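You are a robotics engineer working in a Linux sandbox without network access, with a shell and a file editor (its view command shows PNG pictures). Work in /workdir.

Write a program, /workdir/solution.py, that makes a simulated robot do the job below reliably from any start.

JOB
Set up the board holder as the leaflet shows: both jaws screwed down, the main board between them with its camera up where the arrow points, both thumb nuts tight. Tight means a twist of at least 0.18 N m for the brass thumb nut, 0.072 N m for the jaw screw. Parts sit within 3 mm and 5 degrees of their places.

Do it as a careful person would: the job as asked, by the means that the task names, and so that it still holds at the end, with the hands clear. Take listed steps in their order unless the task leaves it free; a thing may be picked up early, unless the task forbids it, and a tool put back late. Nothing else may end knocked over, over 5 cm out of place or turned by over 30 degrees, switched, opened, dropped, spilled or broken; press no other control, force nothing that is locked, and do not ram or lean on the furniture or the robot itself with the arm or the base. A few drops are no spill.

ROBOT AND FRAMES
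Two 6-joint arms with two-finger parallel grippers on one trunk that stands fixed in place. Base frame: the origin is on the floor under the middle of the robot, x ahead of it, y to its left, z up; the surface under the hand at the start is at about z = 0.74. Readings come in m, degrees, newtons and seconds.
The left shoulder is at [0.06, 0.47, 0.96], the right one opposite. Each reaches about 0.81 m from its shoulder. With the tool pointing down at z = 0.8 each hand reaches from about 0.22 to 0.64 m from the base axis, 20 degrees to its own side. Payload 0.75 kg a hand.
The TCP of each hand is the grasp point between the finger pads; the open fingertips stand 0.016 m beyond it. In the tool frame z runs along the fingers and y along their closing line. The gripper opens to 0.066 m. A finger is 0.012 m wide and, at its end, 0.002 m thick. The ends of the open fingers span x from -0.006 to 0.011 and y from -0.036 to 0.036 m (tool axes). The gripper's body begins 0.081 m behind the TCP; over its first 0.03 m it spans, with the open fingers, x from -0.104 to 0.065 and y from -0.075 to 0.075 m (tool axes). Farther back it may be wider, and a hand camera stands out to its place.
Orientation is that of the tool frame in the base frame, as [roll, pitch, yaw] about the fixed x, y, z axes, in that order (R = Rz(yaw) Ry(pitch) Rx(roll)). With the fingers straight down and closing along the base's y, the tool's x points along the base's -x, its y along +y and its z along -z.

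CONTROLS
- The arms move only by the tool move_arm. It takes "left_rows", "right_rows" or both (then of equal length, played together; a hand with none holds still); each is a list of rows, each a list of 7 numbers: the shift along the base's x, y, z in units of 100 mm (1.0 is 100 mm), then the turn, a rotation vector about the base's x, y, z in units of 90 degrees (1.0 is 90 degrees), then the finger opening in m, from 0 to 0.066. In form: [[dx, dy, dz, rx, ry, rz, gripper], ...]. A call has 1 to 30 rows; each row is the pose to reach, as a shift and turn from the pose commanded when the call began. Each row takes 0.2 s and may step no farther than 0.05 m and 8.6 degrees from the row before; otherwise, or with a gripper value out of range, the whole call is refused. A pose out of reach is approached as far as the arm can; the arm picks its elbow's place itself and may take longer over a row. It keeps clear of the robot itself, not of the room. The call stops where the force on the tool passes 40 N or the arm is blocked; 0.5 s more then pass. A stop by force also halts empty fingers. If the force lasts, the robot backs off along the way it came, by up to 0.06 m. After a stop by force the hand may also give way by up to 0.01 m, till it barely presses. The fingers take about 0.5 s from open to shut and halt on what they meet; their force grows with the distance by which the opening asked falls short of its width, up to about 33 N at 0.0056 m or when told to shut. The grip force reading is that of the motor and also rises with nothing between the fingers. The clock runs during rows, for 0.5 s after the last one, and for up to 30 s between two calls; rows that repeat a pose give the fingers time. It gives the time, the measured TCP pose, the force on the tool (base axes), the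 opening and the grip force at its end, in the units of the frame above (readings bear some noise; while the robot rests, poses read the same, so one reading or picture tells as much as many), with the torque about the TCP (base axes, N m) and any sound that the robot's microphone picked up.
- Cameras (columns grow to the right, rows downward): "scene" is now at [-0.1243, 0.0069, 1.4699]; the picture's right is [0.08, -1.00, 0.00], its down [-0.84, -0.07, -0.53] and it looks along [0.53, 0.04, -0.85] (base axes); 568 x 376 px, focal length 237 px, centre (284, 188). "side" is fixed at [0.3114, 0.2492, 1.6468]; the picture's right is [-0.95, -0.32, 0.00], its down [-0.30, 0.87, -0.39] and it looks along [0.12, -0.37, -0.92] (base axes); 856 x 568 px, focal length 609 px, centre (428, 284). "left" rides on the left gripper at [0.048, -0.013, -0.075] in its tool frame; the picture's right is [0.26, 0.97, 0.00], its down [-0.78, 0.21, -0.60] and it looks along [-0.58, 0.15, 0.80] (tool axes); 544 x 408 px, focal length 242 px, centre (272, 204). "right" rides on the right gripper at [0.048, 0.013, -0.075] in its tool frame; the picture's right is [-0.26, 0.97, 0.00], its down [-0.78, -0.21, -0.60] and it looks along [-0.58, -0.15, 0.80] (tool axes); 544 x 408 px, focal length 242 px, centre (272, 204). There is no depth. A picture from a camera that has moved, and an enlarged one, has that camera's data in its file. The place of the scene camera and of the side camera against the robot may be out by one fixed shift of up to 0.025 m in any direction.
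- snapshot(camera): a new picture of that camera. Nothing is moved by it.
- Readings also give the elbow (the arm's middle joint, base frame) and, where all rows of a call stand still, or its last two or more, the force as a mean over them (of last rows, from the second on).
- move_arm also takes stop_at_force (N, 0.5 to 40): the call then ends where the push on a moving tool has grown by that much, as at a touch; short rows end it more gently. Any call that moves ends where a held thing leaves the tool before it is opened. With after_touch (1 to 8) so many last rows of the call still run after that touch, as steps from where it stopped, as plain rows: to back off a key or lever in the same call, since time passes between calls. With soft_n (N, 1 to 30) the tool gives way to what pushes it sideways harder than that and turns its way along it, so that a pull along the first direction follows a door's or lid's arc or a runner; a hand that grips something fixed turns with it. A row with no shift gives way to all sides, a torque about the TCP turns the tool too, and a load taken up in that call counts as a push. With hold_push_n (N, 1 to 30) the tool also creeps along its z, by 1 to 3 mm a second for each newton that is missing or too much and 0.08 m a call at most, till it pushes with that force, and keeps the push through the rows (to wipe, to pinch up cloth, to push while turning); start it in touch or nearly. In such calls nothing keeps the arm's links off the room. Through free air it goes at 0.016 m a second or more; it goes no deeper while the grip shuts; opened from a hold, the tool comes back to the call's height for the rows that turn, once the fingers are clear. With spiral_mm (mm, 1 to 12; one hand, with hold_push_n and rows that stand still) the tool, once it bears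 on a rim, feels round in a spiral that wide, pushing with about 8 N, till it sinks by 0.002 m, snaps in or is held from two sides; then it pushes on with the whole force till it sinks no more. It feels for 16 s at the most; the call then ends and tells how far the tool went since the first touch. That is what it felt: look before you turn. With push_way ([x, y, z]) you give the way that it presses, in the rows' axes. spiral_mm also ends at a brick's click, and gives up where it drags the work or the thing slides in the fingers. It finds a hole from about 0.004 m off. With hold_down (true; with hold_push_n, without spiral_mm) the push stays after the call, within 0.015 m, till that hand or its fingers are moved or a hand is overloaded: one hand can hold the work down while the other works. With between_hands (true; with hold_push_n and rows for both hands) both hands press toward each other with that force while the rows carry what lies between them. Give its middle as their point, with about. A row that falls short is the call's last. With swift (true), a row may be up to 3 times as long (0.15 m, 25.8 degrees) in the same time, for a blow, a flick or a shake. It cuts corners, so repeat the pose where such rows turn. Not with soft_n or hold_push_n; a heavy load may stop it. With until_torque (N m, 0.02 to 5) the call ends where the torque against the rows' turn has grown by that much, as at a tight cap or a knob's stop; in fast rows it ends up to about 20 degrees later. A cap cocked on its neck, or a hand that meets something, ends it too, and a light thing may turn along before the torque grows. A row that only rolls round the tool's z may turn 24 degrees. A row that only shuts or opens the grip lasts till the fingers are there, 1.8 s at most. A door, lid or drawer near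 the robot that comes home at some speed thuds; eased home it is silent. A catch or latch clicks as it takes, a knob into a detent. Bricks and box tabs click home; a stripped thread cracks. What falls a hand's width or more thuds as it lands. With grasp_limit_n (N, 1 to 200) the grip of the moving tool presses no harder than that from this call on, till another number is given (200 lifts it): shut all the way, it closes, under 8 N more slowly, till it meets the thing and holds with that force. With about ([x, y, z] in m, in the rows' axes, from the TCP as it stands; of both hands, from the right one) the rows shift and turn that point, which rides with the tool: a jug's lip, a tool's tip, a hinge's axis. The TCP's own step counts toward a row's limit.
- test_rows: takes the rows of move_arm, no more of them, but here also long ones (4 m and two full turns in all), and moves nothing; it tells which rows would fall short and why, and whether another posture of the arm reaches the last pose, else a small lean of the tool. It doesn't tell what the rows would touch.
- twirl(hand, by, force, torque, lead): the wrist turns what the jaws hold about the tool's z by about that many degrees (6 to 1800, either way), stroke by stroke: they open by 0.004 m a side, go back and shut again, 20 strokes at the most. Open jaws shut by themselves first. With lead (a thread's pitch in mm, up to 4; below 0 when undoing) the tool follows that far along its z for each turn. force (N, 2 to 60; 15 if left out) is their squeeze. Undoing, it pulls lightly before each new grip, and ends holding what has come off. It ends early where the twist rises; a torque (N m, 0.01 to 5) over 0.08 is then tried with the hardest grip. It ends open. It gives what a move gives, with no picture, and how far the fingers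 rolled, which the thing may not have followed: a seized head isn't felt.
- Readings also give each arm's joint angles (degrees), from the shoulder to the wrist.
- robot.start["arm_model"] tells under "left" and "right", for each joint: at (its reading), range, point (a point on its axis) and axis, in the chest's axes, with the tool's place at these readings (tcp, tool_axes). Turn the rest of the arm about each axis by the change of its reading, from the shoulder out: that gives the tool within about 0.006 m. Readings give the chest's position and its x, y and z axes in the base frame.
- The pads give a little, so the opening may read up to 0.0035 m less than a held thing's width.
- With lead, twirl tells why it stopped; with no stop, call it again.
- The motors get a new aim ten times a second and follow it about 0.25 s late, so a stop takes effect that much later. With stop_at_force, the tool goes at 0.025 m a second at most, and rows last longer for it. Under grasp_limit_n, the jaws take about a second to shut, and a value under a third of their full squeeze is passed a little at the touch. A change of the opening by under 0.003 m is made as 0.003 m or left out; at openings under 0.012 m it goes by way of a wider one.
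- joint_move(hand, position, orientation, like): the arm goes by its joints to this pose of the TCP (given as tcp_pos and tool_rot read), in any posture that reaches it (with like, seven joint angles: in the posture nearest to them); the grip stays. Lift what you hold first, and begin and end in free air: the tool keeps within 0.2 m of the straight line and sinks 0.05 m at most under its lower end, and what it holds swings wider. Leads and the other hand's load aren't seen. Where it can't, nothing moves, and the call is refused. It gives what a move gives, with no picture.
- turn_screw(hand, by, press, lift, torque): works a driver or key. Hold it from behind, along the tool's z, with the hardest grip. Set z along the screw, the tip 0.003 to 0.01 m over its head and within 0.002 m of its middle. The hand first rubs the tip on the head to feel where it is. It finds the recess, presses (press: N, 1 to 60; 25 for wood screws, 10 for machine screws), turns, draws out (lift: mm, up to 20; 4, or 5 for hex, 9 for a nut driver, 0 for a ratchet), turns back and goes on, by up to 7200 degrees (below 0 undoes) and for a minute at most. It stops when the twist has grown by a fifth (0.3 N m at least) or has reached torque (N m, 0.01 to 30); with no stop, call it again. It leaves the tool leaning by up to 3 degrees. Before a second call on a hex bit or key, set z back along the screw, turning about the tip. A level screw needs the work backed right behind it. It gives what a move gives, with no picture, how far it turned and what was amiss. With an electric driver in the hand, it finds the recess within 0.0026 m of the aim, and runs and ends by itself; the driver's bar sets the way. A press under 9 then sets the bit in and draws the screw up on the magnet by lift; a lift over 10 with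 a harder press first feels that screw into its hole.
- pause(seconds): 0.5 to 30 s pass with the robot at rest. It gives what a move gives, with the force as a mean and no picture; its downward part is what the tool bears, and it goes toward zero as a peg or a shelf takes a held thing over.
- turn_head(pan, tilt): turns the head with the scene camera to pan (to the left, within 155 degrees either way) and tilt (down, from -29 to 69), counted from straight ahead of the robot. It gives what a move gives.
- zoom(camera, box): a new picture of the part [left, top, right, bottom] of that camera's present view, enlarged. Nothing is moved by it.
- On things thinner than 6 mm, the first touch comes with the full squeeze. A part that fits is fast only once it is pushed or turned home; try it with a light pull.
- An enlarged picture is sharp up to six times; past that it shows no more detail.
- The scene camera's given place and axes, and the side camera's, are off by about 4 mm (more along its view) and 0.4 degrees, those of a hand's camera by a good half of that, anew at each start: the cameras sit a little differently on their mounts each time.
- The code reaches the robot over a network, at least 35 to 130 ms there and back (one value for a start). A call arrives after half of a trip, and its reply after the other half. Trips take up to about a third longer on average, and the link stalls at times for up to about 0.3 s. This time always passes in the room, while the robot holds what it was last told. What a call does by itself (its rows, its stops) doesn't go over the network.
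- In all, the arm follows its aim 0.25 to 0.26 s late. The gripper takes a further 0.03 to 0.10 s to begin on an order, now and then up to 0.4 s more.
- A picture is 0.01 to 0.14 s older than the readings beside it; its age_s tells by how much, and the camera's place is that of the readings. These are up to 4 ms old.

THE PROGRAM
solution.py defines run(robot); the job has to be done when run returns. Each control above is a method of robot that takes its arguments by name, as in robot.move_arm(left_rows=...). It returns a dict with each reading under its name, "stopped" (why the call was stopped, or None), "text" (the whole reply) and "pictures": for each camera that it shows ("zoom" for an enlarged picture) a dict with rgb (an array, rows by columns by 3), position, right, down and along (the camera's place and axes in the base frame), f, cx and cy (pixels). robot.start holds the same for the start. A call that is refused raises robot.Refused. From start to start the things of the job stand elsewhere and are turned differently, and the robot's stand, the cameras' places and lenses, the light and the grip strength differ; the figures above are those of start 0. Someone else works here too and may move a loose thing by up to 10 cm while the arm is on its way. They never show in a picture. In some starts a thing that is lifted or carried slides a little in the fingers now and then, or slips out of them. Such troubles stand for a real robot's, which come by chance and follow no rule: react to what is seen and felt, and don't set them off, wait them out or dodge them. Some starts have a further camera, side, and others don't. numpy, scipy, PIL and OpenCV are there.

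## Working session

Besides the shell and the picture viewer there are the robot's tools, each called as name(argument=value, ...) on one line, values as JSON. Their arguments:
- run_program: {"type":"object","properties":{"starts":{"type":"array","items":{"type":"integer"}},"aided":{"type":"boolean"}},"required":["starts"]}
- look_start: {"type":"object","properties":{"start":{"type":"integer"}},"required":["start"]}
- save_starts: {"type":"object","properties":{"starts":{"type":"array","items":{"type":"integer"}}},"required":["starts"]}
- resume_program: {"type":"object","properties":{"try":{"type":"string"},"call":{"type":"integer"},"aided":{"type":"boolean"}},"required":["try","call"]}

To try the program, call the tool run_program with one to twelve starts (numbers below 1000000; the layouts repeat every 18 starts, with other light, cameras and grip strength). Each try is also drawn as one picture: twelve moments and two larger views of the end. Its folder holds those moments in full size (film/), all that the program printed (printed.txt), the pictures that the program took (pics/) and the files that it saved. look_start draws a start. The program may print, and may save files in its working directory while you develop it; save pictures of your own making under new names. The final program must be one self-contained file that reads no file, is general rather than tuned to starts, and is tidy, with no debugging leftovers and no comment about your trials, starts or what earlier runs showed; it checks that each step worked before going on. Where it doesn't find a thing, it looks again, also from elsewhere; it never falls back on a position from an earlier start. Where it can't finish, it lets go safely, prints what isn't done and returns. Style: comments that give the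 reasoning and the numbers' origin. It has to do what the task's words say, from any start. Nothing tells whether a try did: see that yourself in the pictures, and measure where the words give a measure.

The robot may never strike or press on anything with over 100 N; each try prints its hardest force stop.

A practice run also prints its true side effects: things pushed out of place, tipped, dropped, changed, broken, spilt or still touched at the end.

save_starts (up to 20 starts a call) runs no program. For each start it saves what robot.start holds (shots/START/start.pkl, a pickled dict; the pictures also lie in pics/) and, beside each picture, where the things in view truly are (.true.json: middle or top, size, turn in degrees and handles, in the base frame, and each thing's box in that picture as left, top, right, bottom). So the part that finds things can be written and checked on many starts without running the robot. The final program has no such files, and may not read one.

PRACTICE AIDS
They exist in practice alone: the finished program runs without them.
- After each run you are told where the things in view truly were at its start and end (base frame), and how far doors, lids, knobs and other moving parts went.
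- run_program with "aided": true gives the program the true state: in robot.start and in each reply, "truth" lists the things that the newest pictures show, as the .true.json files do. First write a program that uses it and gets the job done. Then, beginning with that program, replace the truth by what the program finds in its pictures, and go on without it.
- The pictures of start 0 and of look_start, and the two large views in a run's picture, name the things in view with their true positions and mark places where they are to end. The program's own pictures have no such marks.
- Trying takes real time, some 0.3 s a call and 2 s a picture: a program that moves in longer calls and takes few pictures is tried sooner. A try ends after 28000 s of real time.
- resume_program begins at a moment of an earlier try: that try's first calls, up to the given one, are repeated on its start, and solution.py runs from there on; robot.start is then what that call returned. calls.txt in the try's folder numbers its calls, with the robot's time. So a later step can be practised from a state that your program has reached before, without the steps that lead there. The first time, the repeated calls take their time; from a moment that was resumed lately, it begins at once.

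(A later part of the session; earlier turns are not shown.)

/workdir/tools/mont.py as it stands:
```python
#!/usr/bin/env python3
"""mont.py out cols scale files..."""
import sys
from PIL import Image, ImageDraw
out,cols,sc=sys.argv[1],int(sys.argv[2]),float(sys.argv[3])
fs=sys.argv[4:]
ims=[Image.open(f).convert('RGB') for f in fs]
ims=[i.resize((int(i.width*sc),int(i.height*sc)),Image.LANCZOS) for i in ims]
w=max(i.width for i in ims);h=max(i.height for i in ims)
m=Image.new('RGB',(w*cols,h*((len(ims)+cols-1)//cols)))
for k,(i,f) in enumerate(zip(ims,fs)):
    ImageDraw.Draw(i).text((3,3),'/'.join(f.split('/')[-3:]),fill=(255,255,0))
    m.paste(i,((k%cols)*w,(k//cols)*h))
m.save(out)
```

```bash
cd /workdir; cat src/h_hands.py
```

```text
# ----------------------------------------------------------------------------------------------
# Handling: taking a part, setting it into its seat, and turning it
# ----------------------------------------------------------------------------------------------

LEVEL = (0.006, 0.006)   # radians by which a part that stands flat may seem to tilt


class Hands(Planner):
    def check(self, arm, reply=None):
        if arm.held and arm.width < arm.gripped - min(4, arm.gripped / 2):
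            arm.held = None
            raise Trouble("it slipped out of the fingers")
        if reply and reply["stopped"]:
            raise Trouble("the %s arm was stopped: %s" % (arm.side, reply["stopped"]))

    def rise(self, arm):
        """Straight up to the carrying height, or by the shoulder alone at the end of the reach."""
        low = min([lowest(gripper(round(arm.width)), arm.pose)]
                  + [lowest(thing.shape.solids, thing.pose) for thing in [arm.held] if thing])
        lack = TABLE + CARRY - low
        if lack > 8 and arm.outline(lifted(arm.pose, lack)) is not None:
            self.check(arm, arm.go(lifted(arm.pose, lack / 4), lifted(arm.pose, lack)))
        elif lack > 8:
            self.check(arm, arm.drive([arm.q - np.eye(6)[1] * lack / 700 * k for k in (0.3, 1)]))

    def travel(self, arm, T, grip=None):
        """Over to T, coming down on it from the carrying height."""
        for other in self.arms:
            if other is not arm:
                self.park(other)
        self.rise(arm)
        low = min([lowest(gripper(round(arm.width)), T)]
                  + [lowest(thing.shape.solids, T @ arm.hold) for thing in [arm.held] if thing])
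        over = lifted(T, max(0.0, TABLE + CARRY - low))
        over = over if arm.outline(over) is not None else lifted(T, max(0.0, TABLE + STUD_TOP + 5 - low))
        arm.parked = False
        self.check(arm, arm.drive(self.route(arm, over) + [arm.joints(P) for P in between(over, T, 20)], grip))

    def park(self, arm):
        """Beside the mat, out of the head's view and of the other arm's way."""
        if not arm.parked:
            self.rise(arm)
            self.check(arm, arm.drive(self.route(arm, frame(posture(0, 0), (300, arm.sign * 400, 980)))))
            arm.parked = True

    def find_fingers(self, arm, view, reach):
        """The fingers' outline tells where the hand's camera truly sits against them."""
        view.blockers, tool = [], inv(arm.eye)
        seen = fit(view, fingers_shape(arm.width), tool, reach, (tool, spread(2.5, rad(0.3))))
        self.note("eye", seen.share, gap(inv(seen.pose), arm.eye)[:3])
        if seen.share > 0.85:
            arm.eye = inv(seen.pose)

    def outlooks(self, arm, point, distance, swings):
        """Poses from which the hand's camera sees a point, one for each swing round it that is in reach."""
        bearing, probe, found = np.arctan2(*(point - arm.shoulder)[1::-1]), Thing(HOLDER, None), []
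        for swing in swings:
            # The fingers hide the middle of the picture, so the point is put a little under it.
            axes = [posture(bearing + swing, lean) for lean in rad([10, 20, 30, 40])]
            poses = [frame(R, point - R @ (arm.eye[:3, 3] + distance * unit([-0.42, arm.sign * 0.08, 0.9]))) for R in axes]
            costs = [self.effort(arm, T, OPEN, probe) + 99 * (self.room(shift(25) @ T, OPEN)[1] < 19) for T in poses]
            found += [poses[np.argmin(costs)]] * bool(min(costs) < 20)
        return found

    def calibrate(self, arm):
        """Looks at the holder from three sides, from so far off that no error can bring a knock."""
        good = 0
        for T in self.outlooks(arm, carry(self.holder.pose, UP * PLATE), 220, rad([0, 35, -35, 70, -70])):
            if good < 3:
                self.travel(arm, T, OPEN)
                good += self.register(self.picture(arm), 15 if good else 60)
        if not good:
            raise Trouble("the %s hand's camera doesn't make out the holder" % arm.side)
        arm.calibrated = True

    def spot(self, arm, thing, mm):
        """Finds a loose part in the hand's picture, within so many mm of where it should be."""
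        mounted = self.mounted(thing)
        base = thing if mounted else thing.base or thing   # a screw in its block is found by the block
        if mounted:
            self.register(self.picture(arm))
            mm = 1.0 if thing.base in self.fitted else mm
        if base.shape is SCREW and tilt_of(base.pose) < 1:   # it stands in a jaw's hole
            seen = self.gauge(arm, base, base.pose, (0.6, 0.6, 1.0), 0.02, False)
        else:
            view = self.picture(arm, thing.middle, 2 * base.shape.radius + 4 * mm + 20)
            tilt = (0.06, 0.06) if base.shape is BOARD or mounted else LEVEL
            if base.shape is SCREW:
                seen = self.silhouette(view, base, 2 * mm + 3)
                seen.place = max(aliases(SCREW, seen.place), key=lambda pose: np.trace(inv(pose) @ base.pose))
            else:
                seen = self.match(view, base, (mm, mm, mm if mounted else min(mm, 1.5)), (*tilt, mm / 60), 4 * mm * (mm > 3))
        self.note("spot", seen.share, gap(seen.place, base.pose), view=seen.view, things=[(base, seen.place)])
        if seen.good:
            self.relocate(base, seen.place)
        if not seen.good or base is not thing and self.match(seen.view, thing, 0.4, (0.03, 0.03, 0.001)).share < 0.5:
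            self.doubts.append(thing.middle)
            if not (mounted and seen.share > 0.35):   # a poor fit, yet something is there
                thing.base = None
            raise Trouble("it isn't where it was")

    def inspect(self, arm, view):
        """Finds how the part sits in the fingers. It can slide and swing between the pads only."""
        thing, pads = arm.held, arm.pose @ shift(*TIP - UP * 2)
        loose = (1.5, 0.4, 1.5), (0.02, 0.06, 0.03), pads
        seen = self.match(view, thing, *loose[:2], axes=pads)
        if seen.share < 0.8:
            slides = [frame(exp([0, swing, 0]), (x, 0, z)) for swing in rad(np.arange(-36, 37, 9))
                      for x, z in ((0, 0), (4, 0), (-4, 0), (0, 4))]
            seen = self.recognise(view, thing, [pads @ slide @ inv(pads) @ thing.pose for slide in slides], *loose)
            # A dark screw shows poorly between the black fingers; it helps if it is just where it should be.
            off = gap(seen.place, thing.pose)
            seen.good |= seen.share > 0.56 and seen.count > 20 and norm(off[:3]) < 2.5 and norm(off[3:]) < rad(5)
        self.note("held", seen.share, seen.count, gap(seen.place, thing.pose), view=view, things=[(thing, seen.place)])
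        if seen.good:
            arm.hold = inv(arm.pose) @ seen.place
            arm.update()
        return seen.good

    def close_up(self, arm):
        return self.picture(arm, arm.held.middle, 3 * arm.held.shape.radius + 20)

    def lower(self, arm, point, goal, depth, slack, expected=1.0):
        """Feels down with a point of the tool, which is to meet the goal within the slack, till it
        is so deep under it (True) or is held up (False). Each step that it doesn't follow adds
        about 1.4 N. Higher than a touch is expected, the shoulder's play is the likelier cause."""
        def off():
            return carry(arm.pose, point) - goal

        idle = astray = 0
        while off()[2] > -depth:
            high = off()[2]
            miss = off()[:2] - arm.levers(point)[1] * max(high, 0)
            wait = norm(miss) > slack + 0.3 * max(0, high - 1.5) and high > -1.2
            if idle > (2 if high < expected else 6) or wait and astray > 3 and high < expected:
                return False
            wait &= astray <= 3
            aside = -0.6 * miss / max(1.0, norm(miss) / (1.5 if high < expected else 5)) * (norm(miss) > 0.7 * slack)
            self.check(arm, arm.step(point, -1.3 * (not wait), aside))
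            self.note("  step", wait, miss, high)
            astray = astray + 1 if wait else 0
            idle = 0 if high - off()[2] > 0.4 else idle + (not wait)
        return True

    def back_off(self, arm, point, height):
        """Takes the push away and lifts a point of the tool to this height."""
        for count in range(6):
            lack = height - carry(arm.pose, point)[2]
            if lack > 1:
                if not count:
                    arm.ease()
                self.check(arm, arm.step(point, min(lack, 5)))

    def approach(self, arm, thing, grasp):
        """Hovers over a part and looks at it and its close neighbours. Tells whether the plan holds."""
        planned = thing.pose @ grasp.pose
        self.travel(arm, lifted(planned, 45), grasp.opening)
        self.spot(arm, thing, 6)
        for other in self.loose:
            if other not in (thing, thing.base) and not other.base and clearance(
                    other.shape.solids, other.pose, thing.shape.solids, thing.pose) < 15:
                seen = self.match(self.picture(arm), other, (4, 4, 1.5), (*LEVEL, 0.07))
                self.note("neighbour", seen.share, gap(seen.place, other.pose))
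                self.relocate(other, seen.place if seen.good else other.pose)
        T = thing.pose @ grasp.pose
        return norm(gap(T, planned)[3:]) < rad(12) and self.effort(arm, T, grasp.opening, thing) < np.inf

    def pick(self, arm, thing, grasp):
        """Takes a part and lifts it. Tells whether it could be seen how it sits in the fingers."""
        def at(z):
            return lifted(thing.pose @ grasp.pose, z)

        self.check(arm, arm.go(at(30), at(15)))
        self.spot(arm, thing, 1.5)
        self.check(arm, arm.go(at(9)))
        goal = carry(at(0), TIP)
        if thing.shape is BOARD or thing.shape is SCREW and tilt_of(thing.pose) > 1:   # so low that the tips have to touch down
            self.lower(arm, TIP, goal, 0.8, 1.0)
        else:
            self.lower(arm, TIP, goal, -0.6, 1.0, -1)
            self.back_off(arm, TIP, goal[2] - 1.5)
        if carry(arm.pose, TIP)[2] > goal[2] + 4:
            raise Trouble("the fingers don't get down to it")
        miss = inv(arm.pose) @ at(0)
        arm.pinch(0)
        self.note("grip", gap(miss, np.eye(4)), arm.width, arm.squeeze)
        if not -4 < arm.width - grasp.width < 2.5:
            arm.pinch(grasp.opening)
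            raise Trouble("the fingers didn't get hold of it")
        self.origins.setdefault(thing.shape, thing.pose)
        # Closing centres the part between the pads and squares it up to them.
        arm.held, arm.gripped, arm.opening, thing.base = thing, arm.width, grasp.opening, None
        arm.hold = shift(*(carry(miss, TIP) - TIP) * (1, 0, 1)) @ inv(grasp.pose)
        arm.update()
        self.check(arm, arm.go(*(lifted(arm.pose, z) for z in (3, 7, 12, 18, 25, 34))))
        if self.inspect(arm, self.close_up(arm)):
            return True
        self.rise(arm)   # against another background
        return self.inspect(arm, self.close_up(arm))

    def let_go(self, arm):
        arm.ease()
        arm.pinch(arm.opening)
        arm.held = None
        arm.go(lifted(arm.pose, 6), lifted(arm.pose, 25))

    def put(self, arm, seat):
        """Sets the held part into its seat; it stays in the fingers. The joints jitter by about
        1 mm, more than the holes' clearance, so the part is touched down and slid till it drops in."""
        thing = arm.held
        _, chosen, pose = self.way_in(arm, seat)
        mouth = carry(pose, seat.point) + UP * seat.entry

        def at(*heights):
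            cost, _, pose = self.way_in(arm, seat, [chosen])
            if cost == np.inf:
                raise Trouble("it can't be set down as it sits in the fingers")
            return [shift(*(mouth - carry(pose, seat.point) + UP * z)) @ pose @ inv(arm.hold) for z in heights]

        def off():
            return carry(thing.pose, seat.point) - mouth

        def height():
            return off()[2]

        def look(anew=False):
            if anew or thing.shape is not SCREW:
                self.register(self.picture(arm))
            view = self.picture(arm, mouth + UP * 9, 70) if thing.shape is SCREW else self.close_up(arm)
            self.inspect(arm, view)
            if seat.guide.shape is JAW:   # the hole is the jaw's, and the jaw can shift on its stud
                seen = self.match(view, seat.guide, 0.7, (*LEVEL, 0.02))
                self.note("guide", seen.share, gap(seen.place, seat.guide.pose))
                mouth[:] = carry(seen.place if seen.good else seat.guide.pose, (HOLE_X - JAW_X, 0, JAW_HIGH))

        def point():
            return carry(arm.hold, seat.point)

        def sink(around):
            """Down the stud or the hole, centred anew wherever it sticks. A screw that hasn't gone in
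            by its own width would topple when let go."""
            mouth[:] += around
            for again in range(3):
                if height() > 10 - seat.entry + seat.slack or again:
                    arm.ease()
                    self.check(arm, arm.go(*at(*np.arange(height() - 1, 6 - seat.entry, -5),
                                               min(height() - 0.5, seat.slack + 4 - seat.entry))))
                self.lower(arm, point(), mouth, seat.entry - seat.slack + 2.5 * (not seat.slack), 1.0, 2 - seat.entry)
                self.note("down", off(), seat.entry)
                if height() < seat.slack + 2 - seat.entry:
                    return True
            return thing.shape is not SCREW

        self.travel(arm, *at(20))
        if seat.guide is None:
            self.check(arm, arm.go(*at(12, 6)))
            self.lower(arm, point(), mouth, 8, 5, 2.5)
            return
        look(True)
        self.check(arm, arm.go(*at(14, 9)))
        caught = min(2.8, seat.entry - 1.5)   # deeper than any chamfer or error of sight
        slack = 0.6 if thing.shape is SCREW else 0.9
        for attempt in range(12):
            look(attempt % 3 == 0)
            if norm(gap(*at(0), arm.pose)[3:]) > rad(3):   # it has swung between the pads
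                self.check(arm, arm.go(*at(14, 12, 9)))
                look(True)
            # Where the first tries miss, the sight may be out: the later ones spiral round the mouth.
            around = exp(UP * 2.4 * attempt)[0] * slack * np.sqrt(max(0, attempt - 2))
            self.lower(arm, point(), mouth + around, caught, slack)
            self.note("stop", off())
            look()
            self.note("caught?", off())
            if height() < -1:
                self.lower(arm, point(), mouth + around, caught, slack)
            if height() < -caught and sink(around):
                return
            self.back_off(arm, point(), mouth[2] + 6)
        raise Trouble("it doesn't go in")

    def gauge(self, arm, thing, pose, mm, turn, anew=True):
        """Looks at a part on the holder that should be at about this pose."""
        if anew:
            self.register(self.picture(arm))
        view = self.picture(arm, carry(pose, thing.shape.solids[0].middle), 3 * thing.shape.radius + 20)
        guesses = [lifted(pose, z) for z in (0, -1.5, 1.5, 3, 5, 8)]
        # A short search as well, since a wide one can be drawn off by the rails' bright edges.
        seen = max((self.recognise(view, thing, guesses, np.minimum(mm, most), turn) for most in (0.7, 9)), key=Fit.worth)
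        self.note("gauge", seen.share, gap(seen.place, pose), view=view, things=[(thing, seen.place)])
        return seen

    def ready(self, arm):
        if not arm.calibrated:
            self.calibrate(arm)


class Turning:
    """Runs a screw or a thumb nut down its thread by strokes of the fingers, and tightens it."""

    def __init__(self, hands, thing):
        self.hands, self.thing, self.nut = hands, thing, thing.shape is NUT
        self.pitch, self.width, self.opening = (1.0, 2 * NUT_R, 39) if self.nut else (0.8, 2 * HEAD_R, 21)   # M6, M5
        self.home, self.axis = TABLE + DECK + (0.4 if self.nut else -SHANK), shift(*thing.pose[:2, 3])
        self.arm, self.lean, self.first, self.last = hands.sweep(thing, *self.span(self.home), self.opening)

    @property
    def left(self):
        """How far it still has to go down."""
        return self.thing.pose[2, 3] - self.home

    def span(self, z):
        """From the fingertips' height up to the top of what they hold, for the part at z."""
        if self.nut:
            return z + 7, z + NUT_HIGH
        return max(z + SHANK - 2.5, TABLE + DECK + 0.2), z + SHANK + HEAD

    def at(self, heading, z=0.0):
        return shift(z=z) @ self.axis @ pinch_pose(0, 0, *self.span(self.thing.pose[2, 3]), heading, self.lean)

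    def measure(self, anew=True):
        seen = self.hands.gauge(self.arm, self.thing, self.thing.pose, (0.25, 0.25, 1.0), (0.01, 0.01, 0.001), anew)
        if seen.good:
            self.thing.pose = lifted(self.axis, max(self.home, seen.place[2, 3]))
        return seen

    def recess(self):
        """The look of the screw's cross, as a pattern to compare with another."""
        seen = self.measure(False)
        x, y = np.meshgrid(*[np.arange(-2.75, 2.8, 0.25)] * 2)
        P = seen.place[:3, 3] + np.stack([x, y, 0 * x + SHANK + HEAD - 0.3], -1)
        light = np.log(seen.view.colour(seen.view.pixel(carry(inv(seen.view.camera), P))).sum(-1) + 60)
        detail = (cv2.GaussianBlur(light, (0, 0), 1.0) - cv2.GaussianBlur(light, (0, 0), 4.0))[np.hypot(x, y) < 2.3]
        return unit(detail - detail.mean()) * seen.good

    def holds(self):
        """The pads give by 1.2 to 1.8 mm on a good hold."""
        return -2.0 < self.arm.width - self.width < 0.5

    def swing(self, poses):
        """Turns till the twist grows by a little over the task's, and tells whether it did."""
        return "torque" in (self.arm.follow(poses, pressing=True, until_torque=0.23)["stopped"] or "")

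    def slip(self, poses):
        """Turns all the way, however the pads slip."""
        return not self.arm.follow(poses, pressing=True)["stopped"]

    def wrench(self, poses):
        """Turns step by step, reading the twist at rest, and tells whether it rose to 0.3 N m: the
        task's 0.18, the joints' friction (0.06) and twice the reading's noise (0.03)."""
        most = 0.0
        for pose in poses:
            if most < 0.36 and self.slip([pose]):
                most = max(most, self.arm.twist)
        self.hands.note("twist", most)
        return most > 0.3

    def stroke(self, first, last, turn, slack):
        """One grip and turn. Tells how far the fingers went with a good hold, and what the turn found."""
        hands, arm = self.hands, self.arm
        goal, touching = carry(self.at(first), TIP), not self.nut and self.left < 2.2
        floor = goal[2] - 1 - self.nut * min(self.left, 3)   # any lower, the fingers would foul a jaw's brackets
        for _ in range(3):   # the shoulder may overshoot either way
            # Once little of the screw's head is left to hold, the tips go down on the jaw.
            hands.lower(arm, TIP, goal, *((-0.6, slack) if touching else (-1.0, slack, -1)))
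            hands.back_off(arm, TIP, floor)
            if carry(arm.pose, TIP)[2] < goal[2] + 2.5:
                break
        miss = carry(inv(flat(*carry(self.at(first), TIP), first)), carry(arm.pose, TIP))   #dbg
        arm.pinch(0)
        # It follows the thread, 1 mm ahead, which keeps a light push on it.
        before, angles = arm.pose, np.linspace(0, first - last, int(deg(first - last) / 7.5) + 2)[1:]
        found = self.holds() and turn([self.at(first - a, -1 - self.pitch * a / 2 / np.pi) for a in angles])
        turned, held = wrap(yaw_of(before @ inv(arm.pose)) - 1.5) + 1.5, self.holds()
        hands.note("stroke", turn == self.wrench or slack < 1, deg(turned), miss, arm.width, arm.twist, found and turn != self.slip and "torque")
        self.thing.pose = lifted(self.thing.pose, -min(self.left, self.pitch * turned / 2 / np.pi))
        arm.ease()
        arm.pinch(self.opening)
        back = np.linspace(first - turned, first, int(abs(deg(turned)) / 7.5) + 2)
        hands.check(arm, arm.follow([self.at(heading, 4.5 + self.nut) for heading in back]))
        return turned * held, found and held

    def run_down(self):
        """Long strokes, with a look about once a turn, till it is seen or felt to be down. They end
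        well short of the nut's seat, since a stop on torque comes up to 20 degrees late."""
        since, lowest_yet, idle, enough = 0.0, self.left, 0, 1.3 if self.nut else 0.1
        for _ in range(90):
            if self.left < enough and self.nut:
                return
            turned, stopped = self.stroke(self.first, self.last, *((self.swing, 2.2) if self.nut else (self.slip, 1.3)))
            stopped &= self.nut
            since += turned
            if since > rad(300) or stopped or not turned or self.left < enough:
                if self.measure().good and self.left < enough + min(0.3 + 0.4 * stopped + 0.2 * idle, 1.1):
                    return
                idle = 0 if self.left < lowest_yet - 0.3 else idle + 1
                since, lowest_yet = 0.0, lowest_yet if idle else self.left
                if idle > 7:
                    break
        raise Trouble("it doesn't run down its thread")

    def nut_tight(self):
        """The pads slip on the knurl till they meet a rib, one in 30 degrees; then the wrist feels
        the twist. It has to be felt in three strokes."""
        firm = 0
        for _ in range(24):
            firm += self.stroke(self.first, self.last, self.wrench, 2.0)[1]
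            if firm == 3:
                return True
        return False

    def screw_tight(self):
        """The screw's twist is too small to feel, but the pads slip on its head only at about 0.1 N m.
        It is tight when its cross stays put under short, well aimed strokes; seven of them make up
        for a poor hold in some."""
        middle, half = (self.first + self.last) / 2, min(rad(20), (self.first - self.last) / 2)
        self.hands.check(self.arm, self.arm.follow(
            [self.at(heading, 4.5) for heading in np.linspace(self.first, middle + half, 12)]))
        firm, cross = 0, self.recess()
        for _ in range(30):
            turned, _ = self.stroke(middle + half, middle - half, self.slip, 0.8)
            before, cross = cross, self.recess()
            firm += turned > half and before @ cross > 0.75
            self.hands.note("cross", before @ cross)
            if firm == 7:
                return True
        return False

    def tighten(self):
        self.hands.ready(self.arm)
        self.arm.opening = self.opening
        for heading in (self.last, self.first):   # looks from both ends set the arm's model right
            self.hands.travel(self.arm, self.at(heading, 22), self.opening)
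            self.measure()
        self.arm.go(self.at(self.first, 10), self.at(self.first, 6))
        self.run_down()
        if not (self.nut_tight() if self.nut else self.screw_tight()):
            raise Trouble("it can't be felt to be tight")
        self.arm.go(lifted(self.arm.pose, 6), lifted(self.arm.pose, 22))
        if self.measure().good and self.left > 1.3:
            raise Trouble("it is stuck short of its seat")
```

```bash
cd /workdir; cat src/f_survey.py
```

```text
# ----------------------------------------------------------------------------------------------
# The survey: coloured patches in a view from above, each checked by fitting its shape
# ----------------------------------------------------------------------------------------------

AREA = (150.0, 950.0), (-560.0, 480.0)   # the bench in front of the robot, in x and y
CELL = 2.0                               # mm a pixel of the chart
LEAFLET_LEAN, LEAFLET_HIGH = rad(25), 310.0
COUNT = {JAW: 2, SCREW: 2, BOARD: 1, NUT: 2, BLOCK: 1, DRIVER: 1}
LYING = np.arctan((HEAD_R - SHANK_R) / SHANK)   # a lying screw rests on its head's rim and its tip


def disc(mm):
    return cv2.getStructuringElement(cv2.MORPH_ELLIPSE, (2 * round(mm / CELL) + 1,) * 2)


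def opened(mask, mm):
    return cv2.morphologyEx(mask.astype(np.uint8), cv2.MORPH_OPEN, disc(mm)) > 0


def prism(xy, high):
    s = Shape()
    hull = np.float32([xy - 1, xy + 1, xy + (1, -1)]).reshape(-1, 2)
    s.solids.append(Solid([[*p, z] for p in cv2.boxPoints(cv2.minAreaRect(hull)) for z in (TABLE, TABLE + high)]))
    return Thing(s, np.eye(4))


def cast(eye, points, z):
    """Where points appear on the level z to an eye."""
    return eye[:2] + (points[:, :2] - eye[:2]) * (eye[2] - z) / np.maximum(eye[2] - points[:, 2:], 30)


def lying(x, y, toward, z=TABLE + 3.7):
    """The pose of a screw that lies with its middle at x, y and its head toward this bearing."""
    return flat(x, y, z, toward) @ frame(exp([0, np.pi / 2 - LYING, 0])) @ shift(z=-(SHANK + HEAD) / 2)


def laid(x, y, toward):
    """The same for the driver and the middle of its handle. It rests with its tip 6.7 degrees down."""
    return flat(x, y, TABLE + 16.3, toward) @ frame(exp([0, rad(83.3), 0])) @ shift(*-DRIVER.solids[0].middle)


class Chart:
    """A picture redrawn as from straight above. Its colours are counted against the grey mat's,
    fitted as a smooth surface, so that neither the light nor the camera's colour cast matters."""

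    def __init__(self, view):
        self.view, self.level, self.covers = view, TABLE + 6, []
        x, y = np.meshgrid(*(np.arange(*ends, CELL) for ends in AREA))
        P = carry(inv(view.camera), np.stack([x, y, 0 * x + self.level], -1))
        self.open = view.shows(P.reshape(-1, 3)).reshape(x.shape)
        shade = np.log(view.colour(view.pixel(P)) + 8)
        u, v = (x - 500) / 400, y / 400
        terms = np.stack([u ** 0, u, v, u * u, u * v, v * v], -1)
        mat = np.median(shade[self.open & (np.abs(x - 460) < 130) & (np.abs(y + 30) < 330)], 0) + 0 * shade
        for near in (0.16, 0.12, 0.1, 0.1):
            bare = self.largest(self.open & (norm(shade - mat, axis=-1) < near * np.sqrt(3))
                                & (np.ptp(shade - mat, axis=-1) < 0.1))
            mat = terms @ np.linalg.lstsq(terms[bare][::7], shade[bare][::7], rcond=None)[0]
        self.mat = np.zeros(x.shape, np.uint8)
        cv2.fillConvexPoly(self.mat, cv2.convexHull(np.argwhere(bare)[:, ::-1].astype(np.int32)), 1)
        ratio, inside = np.exp(shade - mat), cv2.erode(self.mat, disc(4)) > 0
        r, g, b = np.moveaxis(ratio / ratio.sum(-1, keepdims=True), -1, 0)
        self.light = light = ratio.mean(-1).astype(np.float32)
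        self.gold = (r - b > 0.2) & (g - b > 0.1) & (cv2.dilate(self.mat, disc(60)) > 0)
        self.blue, self.green, self.red, self.white, self.dark = (mask & inside for mask in (
            b - r > 0.2, (2 * g - r - b > 0.13) & (g > b), (r - g > 0.2) & (g - b < 0.1),
            (light > 1.08) & (np.abs(r - b) < 0.1), light < 0.62))
        self.glint = np.abs(light - cv2.medianBlur(cv2.medianBlur(light, 5), 5)) * inside

    @staticmethod
    def largest(mask):
        _, labels, stats, _ = cv2.connectedComponentsWithStats(opened(mask, 4).astype(np.uint8))
        if len(stats) < 2:
            raise Trouble("the mat isn't in view")
        return labels == 1 + stats[1:, cv2.CC_STAT_AREA].argmax()

    @staticmethod
    def cells(xy):
        """The rows and columns of points of the chart."""
        return tuple(((xy - [AREA[0][0], AREA[1][0]]) / CELL).round().astype(np.int32).T[::-1])

    def patches(self, mask, least, most, close=0.0, upon=()):
        """The x, y of the pixels of each patch with an area in this range, the largest first. What
        known things cover is left out, but for those that a part may lie upon."""
        for thing, covered in self.covers:
            mask = mask if thing in upon else mask & ~covered
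        mask = cv2.morphologyEx((mask & self.open).astype(np.uint8), cv2.MORPH_CLOSE, disc(close))
        _, labels, stats, _ = cv2.connectedComponentsWithStats(mask)
        areas = stats[:, cv2.CC_STAT_AREA] * CELL ** 2
        return [np.argwhere(labels == k)[:, ::-1] * CELL + [AREA[0][0], AREA[1][0]]
                for k in np.argsort(-areas) if k and least < areas[k] < most]

    def raised(self, xy, z):
        """Where points of the chart truly are if they lie at the height z."""
        eye = self.view.camera[:3, 3]
        return eye[:2] + (xy - eye[:2]) * (eye[2] - z) / (eye[2] - self.level)

    def cover(self, thing, margin):
        """Takes what a known thing hides out of the search."""
        mask = np.zeros(self.open.shape, np.uint8)
        for solid in thing.shape.solids:
            xy = cast(self.view.camera[:3, 3], carry(thing.pose, solid.points), self.level)
            cv2.fillConvexPoly(mask, cv2.convexHull(np.column_stack(self.cells(xy)[::-1])), 1)
        self.covers.append((thing, cv2.dilate(mask, disc(margin)) > 0))


def extent(xy):
    """The middle of a patch and the bearing of its long sides."""
    box = cv2.boxPoints(cv2.minAreaRect(xy.astype(np.float32)))
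    along = max(box[1] - box[0], box[2] - box[1], key=norm)
    return box.mean(0), np.arctan2(along[1], along[0])


class Surveyor(Bench):
    def __init__(self, robot):
        super().__init__(robot)
        self.leaflet = self.chart = None
        self.before = {}   # for each shape, the head's chart from before such a part was first lifted
        self.origins = {}   # and where that part lay
        self.doubts = []   # where finds have come to nothing in the present step

    def trusted(self, thing):
        return sum(norm(thing.middle - point) < 15 for point in self.doubts) < 2

    def overview(self, pan, tilt):
        self.call("turn_head", pan=pan, tilt=tilt)
        self.head = self.shoot("scene", None)
        return Chart(self.picture(None, np.array([450, -40, TABLE]), 700))

    def find_holder(self, chart):
        """The holder is the dark plate with an orange arrow on it. Its fit also tells how far the
        head's camera is off in height; its place then defines the frame that all else goes by."""
        around = cv2.blur(chart.dark.astype(np.float32), (30, 30)) > 0.5
        for xy in chart.patches(chart.gold & around, 120, 700):
            x, y = chart.raised(xy.mean(0), TABLE + PLATE)
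            holder, view = Thing(HOLDER, None), self.picture(None, np.array([x, y, TABLE]), 220)
            guesses = [flat(x, y, TABLE, yaw) for yaw in rad(np.arange(0, 360, 10))]
            seen = self.recognise(view, holder, guesses, (10, 10, 15), (0.007, 0.007, 0.1))
            if seen.good:
                self.head_shift = shift(z=TABLE - seen.place[2, 3]) @ self.head_shift
                self.holder = Thing(HOLDER, flat(*seen.place[:2, 3], TABLE, yaw_of(seen.place)))
                return True
        return False

    def find_leaflet(self, chart):
        """The leaflet is the big white patch behind the holder; its near edge stands on the bench."""
        for xy in chart.patches(opened(chart.white, 2), 1e4, 1e6, 6):
            hull = cv2.approxPolyDP(cv2.convexHull(xy.astype(np.float32)), 6, True)[:, 0]
            a, b = max(zip(hull, np.roll(hull, -1, 0)), key=lambda e: e[0][1] - e[1][1] - abs(e[0][0] - e[1][0]))
            a, b = chart.raised(np.array([a, b]), TABLE)
            if norm(a - b) > 150 and abs((a + b)[1] / 2 - self.holder.pose[1, 3]) < 250:
                s, half = Shape(), norm(a - b) / 2 + 5
                back, top = LEAFLET_HIGH * np.sin(LEAFLET_LEAN), LEAFLET_HIGH * np.cos(LEAFLET_LEAN)
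                s.solids.append(Solid([[x, y, z] for x, z in ((-3, 0), (back, top), (back + 40, 0)) for y in (-half, half)]))
                self.leaflet = Thing(s, flat(*(a + b) / 2, TABLE, np.arctan2(b[0] - a[0], a[1] - b[1])))
                return True
        return False

    def silhouette(self, view, thing, span):
        """Seeks a lying screw within span mm. Its edges hardly show against the grey, but it is
        rough with thread and highlights where the mat and its shadows are smooth."""
        middle, eye = carry(thing.pose, UP * (SHANK + HEAD) / 2), view.camera[:3, 3]
        cell = max(0.3, 0.8 * norm(middle - eye) / view.f)
        n, steps = round(20 / cell), np.arange(-span - 20, span + 20, cell)
        x, y = np.meshgrid(middle[0] + steps, middle[1] + steps)
        P = carry(inv(view.camera), np.stack([x, y, 0 * x + middle[2]], -1))
        shown = view.shows(P.reshape(-1, 3), self.hiders(view, thing)).reshape(x.shape)
        shown = cv2.erode(shown.astype(np.uint8), np.ones((5, 5))) > 0
        light = np.log(view.colour(view.pixel(P)).sum(-1) + 60)
        levels = np.clip((light - 4.5) * 110, 0, 255).astype(np.uint8)
        # Of the two measures, the median's is blind to straight edges and the mean's to broad patches.
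        detail = np.minimum(*(cv2.GaussianBlur(np.abs(rest), (0, 0), 0.8) for rest in (
            light - cv2.GaussianBlur(light, (0, 0), 1.0), (levels - 1.0 * cv2.medianBlur(levels, 7)) / 110)))
        grain = 2 * np.median(detail)
        detail = cv2.morphologyEx(detail, cv2.MORPH_CLOSE, np.ones((5, 5)))
        rough = np.float32((np.clip((detail - grain - 0.003) / (grain + 0.004), 0, 1) - 0.5) * shown)
        fits = []
        for yaw in rad(np.arange(0, 360, 5)):
            inside = np.zeros((2 * n + 1,) * 2, np.uint8)
            for solid in SCREW.solids:
                xy = cast(eye, carry(lying(*middle[:2], yaw, middle[2]), solid.points), middle[2]) - middle[:2]
                cv2.fillConvexPoly(inside, cv2.convexHull(np.int32(xy / cell + n + 0.5)), 1)
            inside = cv2.dilate(inside, np.ones((3, 3)))
            around = cv2.dilate(inside, disc(3 * CELL / cell))
            _, score, _, (column, row) = cv2.minMaxLoc(
                cv2.matchTemplate(rough, np.float32((4.0 * inside - 2.0 * around) / around.sum()), cv2.TM_CCORR))
            fits.append(Fit(lying(x[0, column + n], y[row + n, 0], yaw, middle[2]), share=score))
        seen = max(fits, key=lambda seen: seen.share)
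        seen.view, seen.place, seen.good = view, seen.pose, seen.share > 0.6
        return seen

    @staticmethod
    def guesses(shape, chart, xy):
        """Poses to start a fit from, for a patch; and by how many mm and radians they may be off."""
        middle, bearing = extent(xy)
        x, y = chart.raised(middle, TABLE + {SCREW: 4, DRIVER: 17}.get(shape, shape.solids[0].middle[2]))
        round_about, level = rad(np.arange(0, 360, 15)), ((5, 5, 2), (0.01, 0.01, 0.15))
        if shape is JAW:
            return [flat(x, y, TABLE, yaw) for yaw in round_about], *level
        if shape is DRIVER:
            return [laid(x, y, yaw) for yaw in round_about], (6, 6, 2), level[1]
        if shape is BOARD:   # flat on the mat, on its rest, or propped up against that
            return [flat(*chart.raised(middle, TABLE + z), TABLE + z, bearing + yaw) @ frame(exp([rad(roll), 0, 0]))
                    for yaw in (0, np.pi) for z, roll in ((0, 0), (REST_HIGH, 0), (7, 17), (7, -17))], (6, 6, 4), (0.15,) * 3
        if shape is SCREW:
            return [lying(x, y, bearing)], *level
        return [flat(x + dx, y, TABLE, bearing + yaw) for dx in (-5, 0, 5)
                for yaw in ((-0.15, 0, 0.15) if shape is BLOCK else (0,))], *level

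    def tumbles(self, shape, chart, xy):
        """The same for a part that has fallen on or against the holder."""
        middle, centre = extent(xy)[0], shape.solids[0].middle
        half = {SCREW: 3.7, DRIVER: 17}.get(shape, centre[2])
        for z in np.arange(TABLE + DECK + 12, TABLE + half, -1):   # along the ray till it would rest on something
            point = np.r_[chart.raised(middle, z), z]
            if any(solid.distance(carry(inv(thing.pose), point)) < half
                   for thing in [self.holder, *self.fitted] for solid in thing.shape.solids[:1]):
                break
        if shape is SCREW:   # lying there, or else standing in a hole close by
            holes = [self.holder.pose @ shift(x, 0, PLATE - 0.8) for x in (-HOLE_X, HOLE_X)]
            return [lying(*point[:2], 0, z + 0.5)] + [hole for hole in holes if norm((hole[:3, 3] - point)[:2]) < 15], 1, 0.02
        yaws = (0,) if shape is NUT else rad(np.arange(0, 360, 15))
        tilts = np.vstack([ring(0, 0, 0, rad(tilt), n) for tilt, n in ((0, 1), (15, 5), (32, 8))])
        rest = laid(0, 0, 0)[:3, :3] if shape is DRIVER else np.eye(3)
        return [frame(exp(tilt) @ exp(UP * yaw) @ rest, point) @ shift(*-centre) for yaw in yaws for tilt in tilts], 6, (0.2,) * 3

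    def identify(self, chart, shape, patches, wanted, fallen):
        """Looks closely at each patch; the best fits join the loose things."""
        found = []
        for xy in patches if wanted > 0 else ():
            guesses, mm, turn = (self.tumbles if fallen else self.guesses)(shape, chart, xy)
            thing = Thing(shape, guesses[0], self.holder if fallen else None)
            view = self.picture(chart.view.arm, thing.middle, 150)
            seen = self.recognise(view, thing, guesses[-1:] if shape is SCREW else guesses, mm, turn)
            if shape is SCREW and not (seen.good and tilt_of(seen.place) < 0.2):
                seen = self.silhouette(view, thing, 8)
            thing.pose = seen.place if fallen else self.grounded(seen, shape)
            filled = self.holes(view, thing) if shape is BLOCK else []
            if seen.share > 0.6 and filled is not None:
                found.append((seen.share, thing, filled))
        for _, thing, filled in sorted(found, key=lambda entry: -entry[0]):
            if wanted and all(norm(thing.middle - other.middle) > 8 for other in self.loose if other.shape is shape):
                self.loose += [thing] + [Thing(SCREW, thing.pose @ shift(x, 0, BLOCK_SEAT), thing) for x in filled]
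                chart.cover(thing, 3)
                wanted -= self.trusted(thing)

    @staticmethod
    def grounded(seen, shape):
        """A fit is least sure of the distance: a part on the mat is slid along the line of sight till
        it touches the mat. Only the board may lie higher, on its rest."""
        ray = seen.place[:3, 3] - seen.view.camera[:3, 3]
        low = lowest(shape.solids, seen.place) - TABLE
        floor = REST_HIGH * (shape is BOARD and low > REST_HIGH / 2 and tilt_of(seen.place) < 0.07)
        return shift(*ray * (floor - low) / ray[2]) @ seen.place

    @staticmethod
    def holes(view, block):
        """Which of the block's holes have a screw; None if it has no holes, as the board's rest."""
        def light(x, z):
            P = np.vstack([ring(x, 0, z, r) for r in (0.7, 2, 3.3)])
            return view.colour(view.pixel(carry(inv(view.camera) @ block.pose, P))[None]).sum(-1)
        white, places = np.median(light(0, BLOCK_HIGH)), (-BLOCK_X, BLOCK_X)
        if all(light(x, BLOCK_HIGH).min() < 0.7 * white for x in places):
            return [x for x in places if (light(x, BLOCK_SEAT + SHANK + HEAD) < 0.8 * white).mean() > 0.2]

    def search(self, chart, shape, fallen=False):
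        """Looks for the missing parts of a shape among the patches of their colour and size (in mm2)."""
        upon = [thing for thing in [self.holder, *self.fitted] if thing.shape is not shape] * fallen
        if shape is SCREW:   # a lying one: anything small that stands out from the mat, or is new on the holder
            if fallen and norm(gap(chart.view.camera, self.before[SCREW].view.camera)[3:]) > rad(2):
                return
            odd = np.abs(chart.light - self.before[SCREW].light) if fallen else chart.glint
            patches = [xy for xy in chart.patches(odd > 0.09, 16, 500, 4, upon) if np.ptp(xy, axis=0).max() < 36]
            patches.sort(key=lambda xy: -odd[chart.cells(xy)].sum())
        elif shape is DRIVER:   # what isn't red or black about it is thinner than its handle
            patches = [xy for xy in chart.patches(opened(chart.red | chart.dark, 6), 900, 6000, 4, upon[1:])
                       if chart.red[chart.cells(xy)].any()]
        else:   # the board's green is cut up by its shields, so wider gaps are closed
            patches = chart.patches(*{JAW: (chart.blue, 1200, 6000, 6), NUT: (chart.gold, 250, 1500, 2),
                                      BOARD: (chart.green, 1000, 7000, 18), BLOCK: (chart.white, 900, 4500, 6)}[shape], upon)
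        missing = COUNT[shape] - sum(thing.shape is shape and self.trusted(thing) for thing in self.fitted + self.loose)
        self.identify(chart, shape, patches[:4], missing, fallen)

    def survey(self, chart, wanted):
        """Finds the loose parts anew, and what else lies about."""
        self.loose = [thing for thing in self.loose if self.mounted(thing) and self.trusted(thing)]
        self.clutter, self.chart = [self.leaflet], chart
        for thing in self.things:
            chart.cover(thing, 3)
        for shape in (JAW, NUT, BOARD, BLOCK) + (DRIVER,) * (wanted is DRIVER):
            self.search(chart, shape)
        # Unless it is wanted, the driver is only in the way: a handle 34 thick with a bright shaft.
        thick = opened(chart.red | chart.dark, 6)
        for xy in chart.patches(chart.red | chart.dark | (chart.glint > 0.12), 900, 6000, 4):
            cells, xy = chart.cells(xy), chart.raised(xy, TABLE + 17)
            if chart.red[cells].any() and thick[cells].any():
                self.clutter += [prism(xy[thick[cells]], 34), prism(xy, 19)]
        self.clutter += [prism(xy, 11) for xy in chart.patches(chart.white, 150, 3000, 4)]
        for thing in self.clutter:
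            chart.cover(thing, 3)
        self.search(chart, SCREW)
```

```bash
cd /workdir; cat dev.py; cat runs/101_start18/log.txt; tail -3 runs/101_start18/calls.txt; ls runs/101_start18
```

```text
"""loads the source parts for offline work"""
import glob,pickle,sys,os,time,json
for _f in sorted(glob.glob('/workdir/src/[a-y]_*.py')): exec(compile(open(_f).read(),_f,'exec'))
from PIL import Image
np.set_printoptions(precision=2,suppress=True,linewidth=200)
def draw(view,items,sc=1,crop=None,text=''):
    im=cv2.resize(np.clip(view.rgb,0,255).astype(np.uint8),None,fx=sc,fy=sc,interpolation=cv2.INTER_CUBIC)
    for it in items:
        shape,pose=it[:2];others=it[2] if len(it)>2 else ()
        gr=max(1,shape.rough*view.f/norm(pose[:3,3]));fd=find_edges(view,shape,pose,round(2*gr),others)
        if fd is None: continue
        off=misfit(view,pose,fd)[0]
        for u,o in zip(view.pixel(carry(pose,fd[0][:,:3])),off):
            cv2.circle(im,tuple(((u*sc-.5)*16).astype(int)),14,(0,255,0) if abs(o)<gr else (255,0,0),-1,cv2.LINE_AA,4)
    if crop is not None: im=im[int(crop[1]*sc):int(crop[3]*sc),int(crop[0]*sc):int(crop[2]*sc)].copy()
    cv2.putText(im,text,(4,14),0,.5,(255,0,255),1)
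    return im
def sheet(ims,cols,out='/tmp/a.png'):
    h=max(i.shape[0] for i in ims);w=max(i.shape[1] for i in ims)
    M=np.zeros((h*((len(ims)+cols-1)//cols),w*cols,3),np.uint8)
    for k,i in enumerate(ims): M[k//cols*h:k//cols*h+i.shape[0],k%cols*w:k%cols*w+i.shape[1]]=i
    Image.fromarray(M).save(out)
def loadpic(path):
    p=json.load(open(path[:-4]+'.json'));p={k:np.array(v) if isinstance(v,list) else v for k,v in p.items()}
    p['rgb']=np.array(Image.open(path).convert('RGB'));return p
def rectify(view,pose,xs,ys,z,res):
    X,Y=np.meshgrid(np.arange(xs[0],xs[1],1/res),np.arange(ys[1],ys[0],-1/res))
    return np.clip(view.colour(view.pixel(carry(pose,np.stack([X,Y,X*0+z],-1)))),0,255).astype(np.uint8)
LAY={0:(486,-28),1:(387,-78),2:(387,-78),9:(387,-78),3:(536,25),5:(536,25),17:(536,25),4:(537,-127),6:(436,22),7:(536,-78),14:(536,-78),8:(437,-78),10:(437,-28),11:(586,-78),15:(586,-78),12:(486,-77),13:(536,-28),16:(486,73)}
def P6(T): return np.r_[T[:3,3],deg(yaw_of(T)),deg(tilt_of(T))].round(1)
def G6(A,B): return (gap(A,B)*[1,1,1,57.3,57.3,57.3]).round(2)
def tip_at(p,heading,lean):
    R=posture(heading,lean);return frame(R,np.asarray(p)-R@TIP)
def txt(r): return [l for l in r['text'].split('\n') if not l.startswith(('left','right','clock','chest','head'))]
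def HL(T):
    y=T[:3,1];h=np.arctan2(-y[0],y[1]);return '(h%d l%d)'%(deg(h),deg(np.arctan2(T[:3,2]@[np.cos(h),np.sin(h),0],-T[2,2])))
def dump(path,obj,robot):
    names={id(v):k for k,v in globals().items() if isinstance(v,(Shape,type)) and getattr(v,'__module__','')==Shape.__module__}
    names[id(robot)]='robot'
    class P(pickle.Pickler):
        def persistent_id(s,o): return ('view',0,o.f,o.c,o.told,o.size) if isinstance(o,View) else names.get(id(o))
    with open(path,'wb') as f: P(f).dump(obj)
def undump(path,robot=None):
    class U(pickle.Unpickler):
        def persistent_load(s,n):
            if isinstance(n,tuple):
                v=View.__new__(View);v.f,v.c,v.told,v.size=n[2:];v.arm=None;v.blockers=[];v.rgb=None;return v
            return robot if n=='robot' else globals()[n]
    return U(open(path,'rb')).load()
c942 survey nut(407,-185,747) nut(438,-311,747) ard(330,77,741) ock(416,188,748)
c951 survey nut(408,-185,747) nut(439,-311,747) ard(330,77,741) ock(416,188,748)
c960 survey nut(406,-184,747) nut(437,-310,747) ard(329,77,741) ock(415,188,748) ver(328,245,757)
c960 plan 9.86 left 34.50 True
c960 g 0 [312.4 171.5 748.0 79.0 83.3]
c962 spot 0.88 [-0.9 -0.5 -1.4 -0.1 0.2 -0.0] #1
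c962 == pick left driver (h77 l-43) t=1143/29
c964 spot 0.77 [-0.19 0.07 0.08 -0.05 0.17 0.13] #2
c966   step True [-7.6 1.7] 8.91
c967   step True [-4.7 2.2] 7.04
c968   step True [-2.8 1.5] 7.42
c969   step False [1.0 0.7] 7.76
c970   step False [-0.70 -0.17] 7.90
c971   step False [-0.77 -0.09] 7.05
c972   step False [-0.52 -0.34] 6.10
c973   step False [-1.1 -0.8] 4.37
c974   step True [-1.5 -0.6] 1.17
c975   step True [-1.4 -0.6] 1.16
c976   step True [-1.1 -0.5] 0.94
c977   step True [-1.1 -0.5] 0.95
c978   step False [-1.1 -0.4] 0.82
c979   step True [-1.1 -0.4] 0.82
c980   step False [-0.74 -0.44] 0.70
c981 grip [-0.8 -0.6 -0.1 -1.4 -0.0 1.9] 31.90 33.20
c983 held 0.62 103 [-5.9 0.4 0.5 0.1 -0.8 -5.2] #3
c985 held 0.63 104 [-5.9 0.3 0.5 -0.2 -1.0 -5.1] #4
c985 stance 2.96 4.00 10.00 -110.00
c987 reg l True [-0.07 -0.15 0.05 -0.03 -0.15 -0.02] (h9 l37)
c987 full #5
c988 held 0.41 66 [-3.6 3.6 -1.2 2.9 3.5 -1.8] #6
c989 head #7
c991 reg l True [0.09 -0.13 -0.02 -0.05 -0.06 -0.01] (h9 l37)
c991 full #8
c992 held 0.63 102 [-1.5 5.6 -0.3 4.8 0.8 -2.1] #9
c993 head #10
c995 reg l True [-0.01 0.22 -0.02 0.06 -0.03 -0.02] (h10 l37)
c995 full #11
c996 held 0.36 60 [-17.8 -3.3 2.3 -3.0 16.1 0.8] #12
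c997 head #13
c999 reg l True [-0.04 -0.34 -0.50 0.08 -0.04 -0.20] (h-50 l35)
c999 full #14
c1000 held 0.72 113 [3.4 4.1 -0.6 2.0 -4.1 -0.4] #15
c1001 head #16
c1003 reg l True [0.35 -0.22 -0.74 0.01 -0.03 0.02] (h-109 l37)
c1003 full #17
c1004 held 0.69 109 [-0.1 -0.1 -0.1 0.3 -0.1 3.0] #18
c1005 head #19
end t=1190/76
1003 1190.8 s snapshot
1004 1191.0 s zoom
1005 1192.2 s zoom
calls.txt
ck1005_x.pkl
d001.jpg
d002.jpg
d003.jpg
d004.jpg
d005.jpg
d006.jpg
d007.jpg
d008.jpg
d009.jpg
d010.jpg
d011.jpg
d012.jpg
d013.jpg
d014.jpg
d015.jpg
d016.jpg
d017.jpg
d018.jpg
d019.jpg
film
film.png
log.txt
moves.txt
pics
printed.txt
solution.py
views.pkl
```

```bash
cd /workdir; rm -f /tmp/a.png; python tools/mont.py /tmp/a.png 3 1 runs/101_start18/d00{2,3,6,9}.jpg runs/101_start18/d01{5,8}.jpg; cat tools/drvfit2.py
```

```text
exec(open('/workdir/dev.py').read())
def mk(c,f,cc,rgb):
    v=View.__new__(View);v.told,v.f,v.c,v.rgb=c,f,cc,rgb;v.arm=None;v.blockers=[];v.size=np.array(rgb.shape[1::-1]);return v
V=[mk(*x) for x in pickle.load(open('runs/096_start18/views.pkl','rb'))]+[View(loadpic('runs/096_start18/pics/%d_zoom.png'%n)) for n in (996,997)]
T0=[laid(328,245,rad(78))]*6
extra=[mk(*x[:4]) for f in sys.argv[1:] for x in pickle.load(open(f,'rb'))];V+=extra;T0+=[x[4] for f in sys.argv[1:] for x in pickle.load(open(f,'rb'))]
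ZS=np.array([44,45,47,49,52,56,60,64,68,74,85,88,91,93.5,95.])
p=np.r_[[9,13.3,14,13.8,13.1,13.5,15,16.3,16.8,17.2,17.3,16.6,14.5,10,2.5],.96,2.6,54.3,87,15.3,0,2.7,1.8,0]
p0=p.copy();sig=np.r_[np.full(15,.7),.05,.4,2,2,2,2,.3,.4,.6]
def build(p):
    s,circle=Shape('d',rough=.4),ring(0,0,0,1,48);square=circle/norm(circle,p[16],1,True)*(p[15],1,0)
    zh=ZS+p[20]*np.clip((56-ZS)/12,0,1);S=([p[23],1.5+p[23],4+p[23],20],[.9,p[22],p[21],p[21]])
    for section,prof,joints,kinds,n in ((square,(zh,p[:15]),p[17:19],(WARM,DARK,WARM),35),(circle[::2],S,p[19:20],(DARK,DARK),11)):
        zs=np.linspace(prof[0][0],prof[0][-1] if n>20 else joints[0],n)
        P=np.interp(zs,*prof)[:,None,None]*section+zs[:,None,None]*UP
        s.skin(P,np.array(kinds)[np.searchsorted(joints,zs)])
        for z,way in zip(joints,(UP,-UP)):
            k=np.abs(zs-z).argmin();out=s.skins[-1][1][k];s.add(np.interp(z,*prof)*section+UP*z,np.cross(UP,out),way,kinds[0],out)
    for sec,rings in ((square[::4],(56,66,86,93.5)),(square[::6],(zh[1],56))): s.solids.append(Solid(np.vstack([np.interp(z,zh,p[:15])*sec+UP*z for z in rings])))
    return s
def pts(s): return np.vstack([np.vstack(s.rows)[:,:3]]+[k[0].reshape(-1,3) for k in s.skins])
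poses=[]
for v,T in zip(V,T0):
    g=inv(v.camera)@T;poses.append(seek(v,build(p),g,30,(g,spread(6,.05))).pose)
from scipy.spatial import cKDTree
for it in range(14):
    s=build(p);A=pts(s);tree=cKDTree(A);D=[(pts(build(p+1e-3*e))-A)/1e-3 for e in np.eye(len(p))];D=np.stack(D,-1)
    n=len(p)+6*len(V);H=np.zeros((n,n));g=np.zeros(n);sh=[]
    for k,(v,T) in enumerate(zip(V,poses)):
        sc=v.f/norm(carry(T,UP*50));fd=find_edges(v,s,T,round(max(3,sc*(1.6 if it<6 else 1))));off,J=misfit(v,T,fd);idx=tree.query(fd[0][:,:3])[1]
        Jp=np.einsum('ni,ij,njp->np',J[:,:3],T[:3,:3],D[idx]);w=np.clip(1-(off/(sc*(1.6 if it<6 else .8)))**2,0,1)**2/(.5*sc)**2
        M=np.zeros((len(off),n));M[:,:len(p)]=Jp;o=len(p)+6*k;M[:,o:o+6]=J;H+=M.T@(M*w[:,None]);g+=M.T@(w*off)
        F=spread(4 if k not in(4,5) else 8,.05);H[o:o+6,o:o+6]+=F;g[o:o+6]+=F@gap(inv(v.camera)@T0[k],T);sh.append((abs(off)<max(1,.4*sc)).mean())
    H[:len(p),:len(p)]+=np.diag(1/sig**2);g[:len(p)]+=(p0-p)/sig**2
    d=np.linalg.solve(H,g);p=p+d[:len(p)];poses=[nudge(T,x) for T,x in zip(poses,d[len(p):].reshape(-1,6))]
print(ZS+p[20]*np.clip((56-ZS)/12,0,1));print(p[:15]);print(p[15:]);print(np.array(sh))
for v,T,W in zip(V,poses,T0): X=v.camera@T;print(carry(X,UP*75).round(1),X[:3,3].round(1),deg(tilt_of(X)).round(1),deg(np.arcsin(X[2,1])).round(1),G6(X,W))
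ims=[]
for v,T in zip(V,poses):
    c=v.pixel(carry(T,pts(s)));lo=np.maximum(c.min(0)-10,0);hi=c.max(0)+10;ims.append(draw(v,[(s,T)],440/max(hi-lo),np.r_[lo,hi]))
sheet(ims,3 if len(ims)<7 else 4)
```

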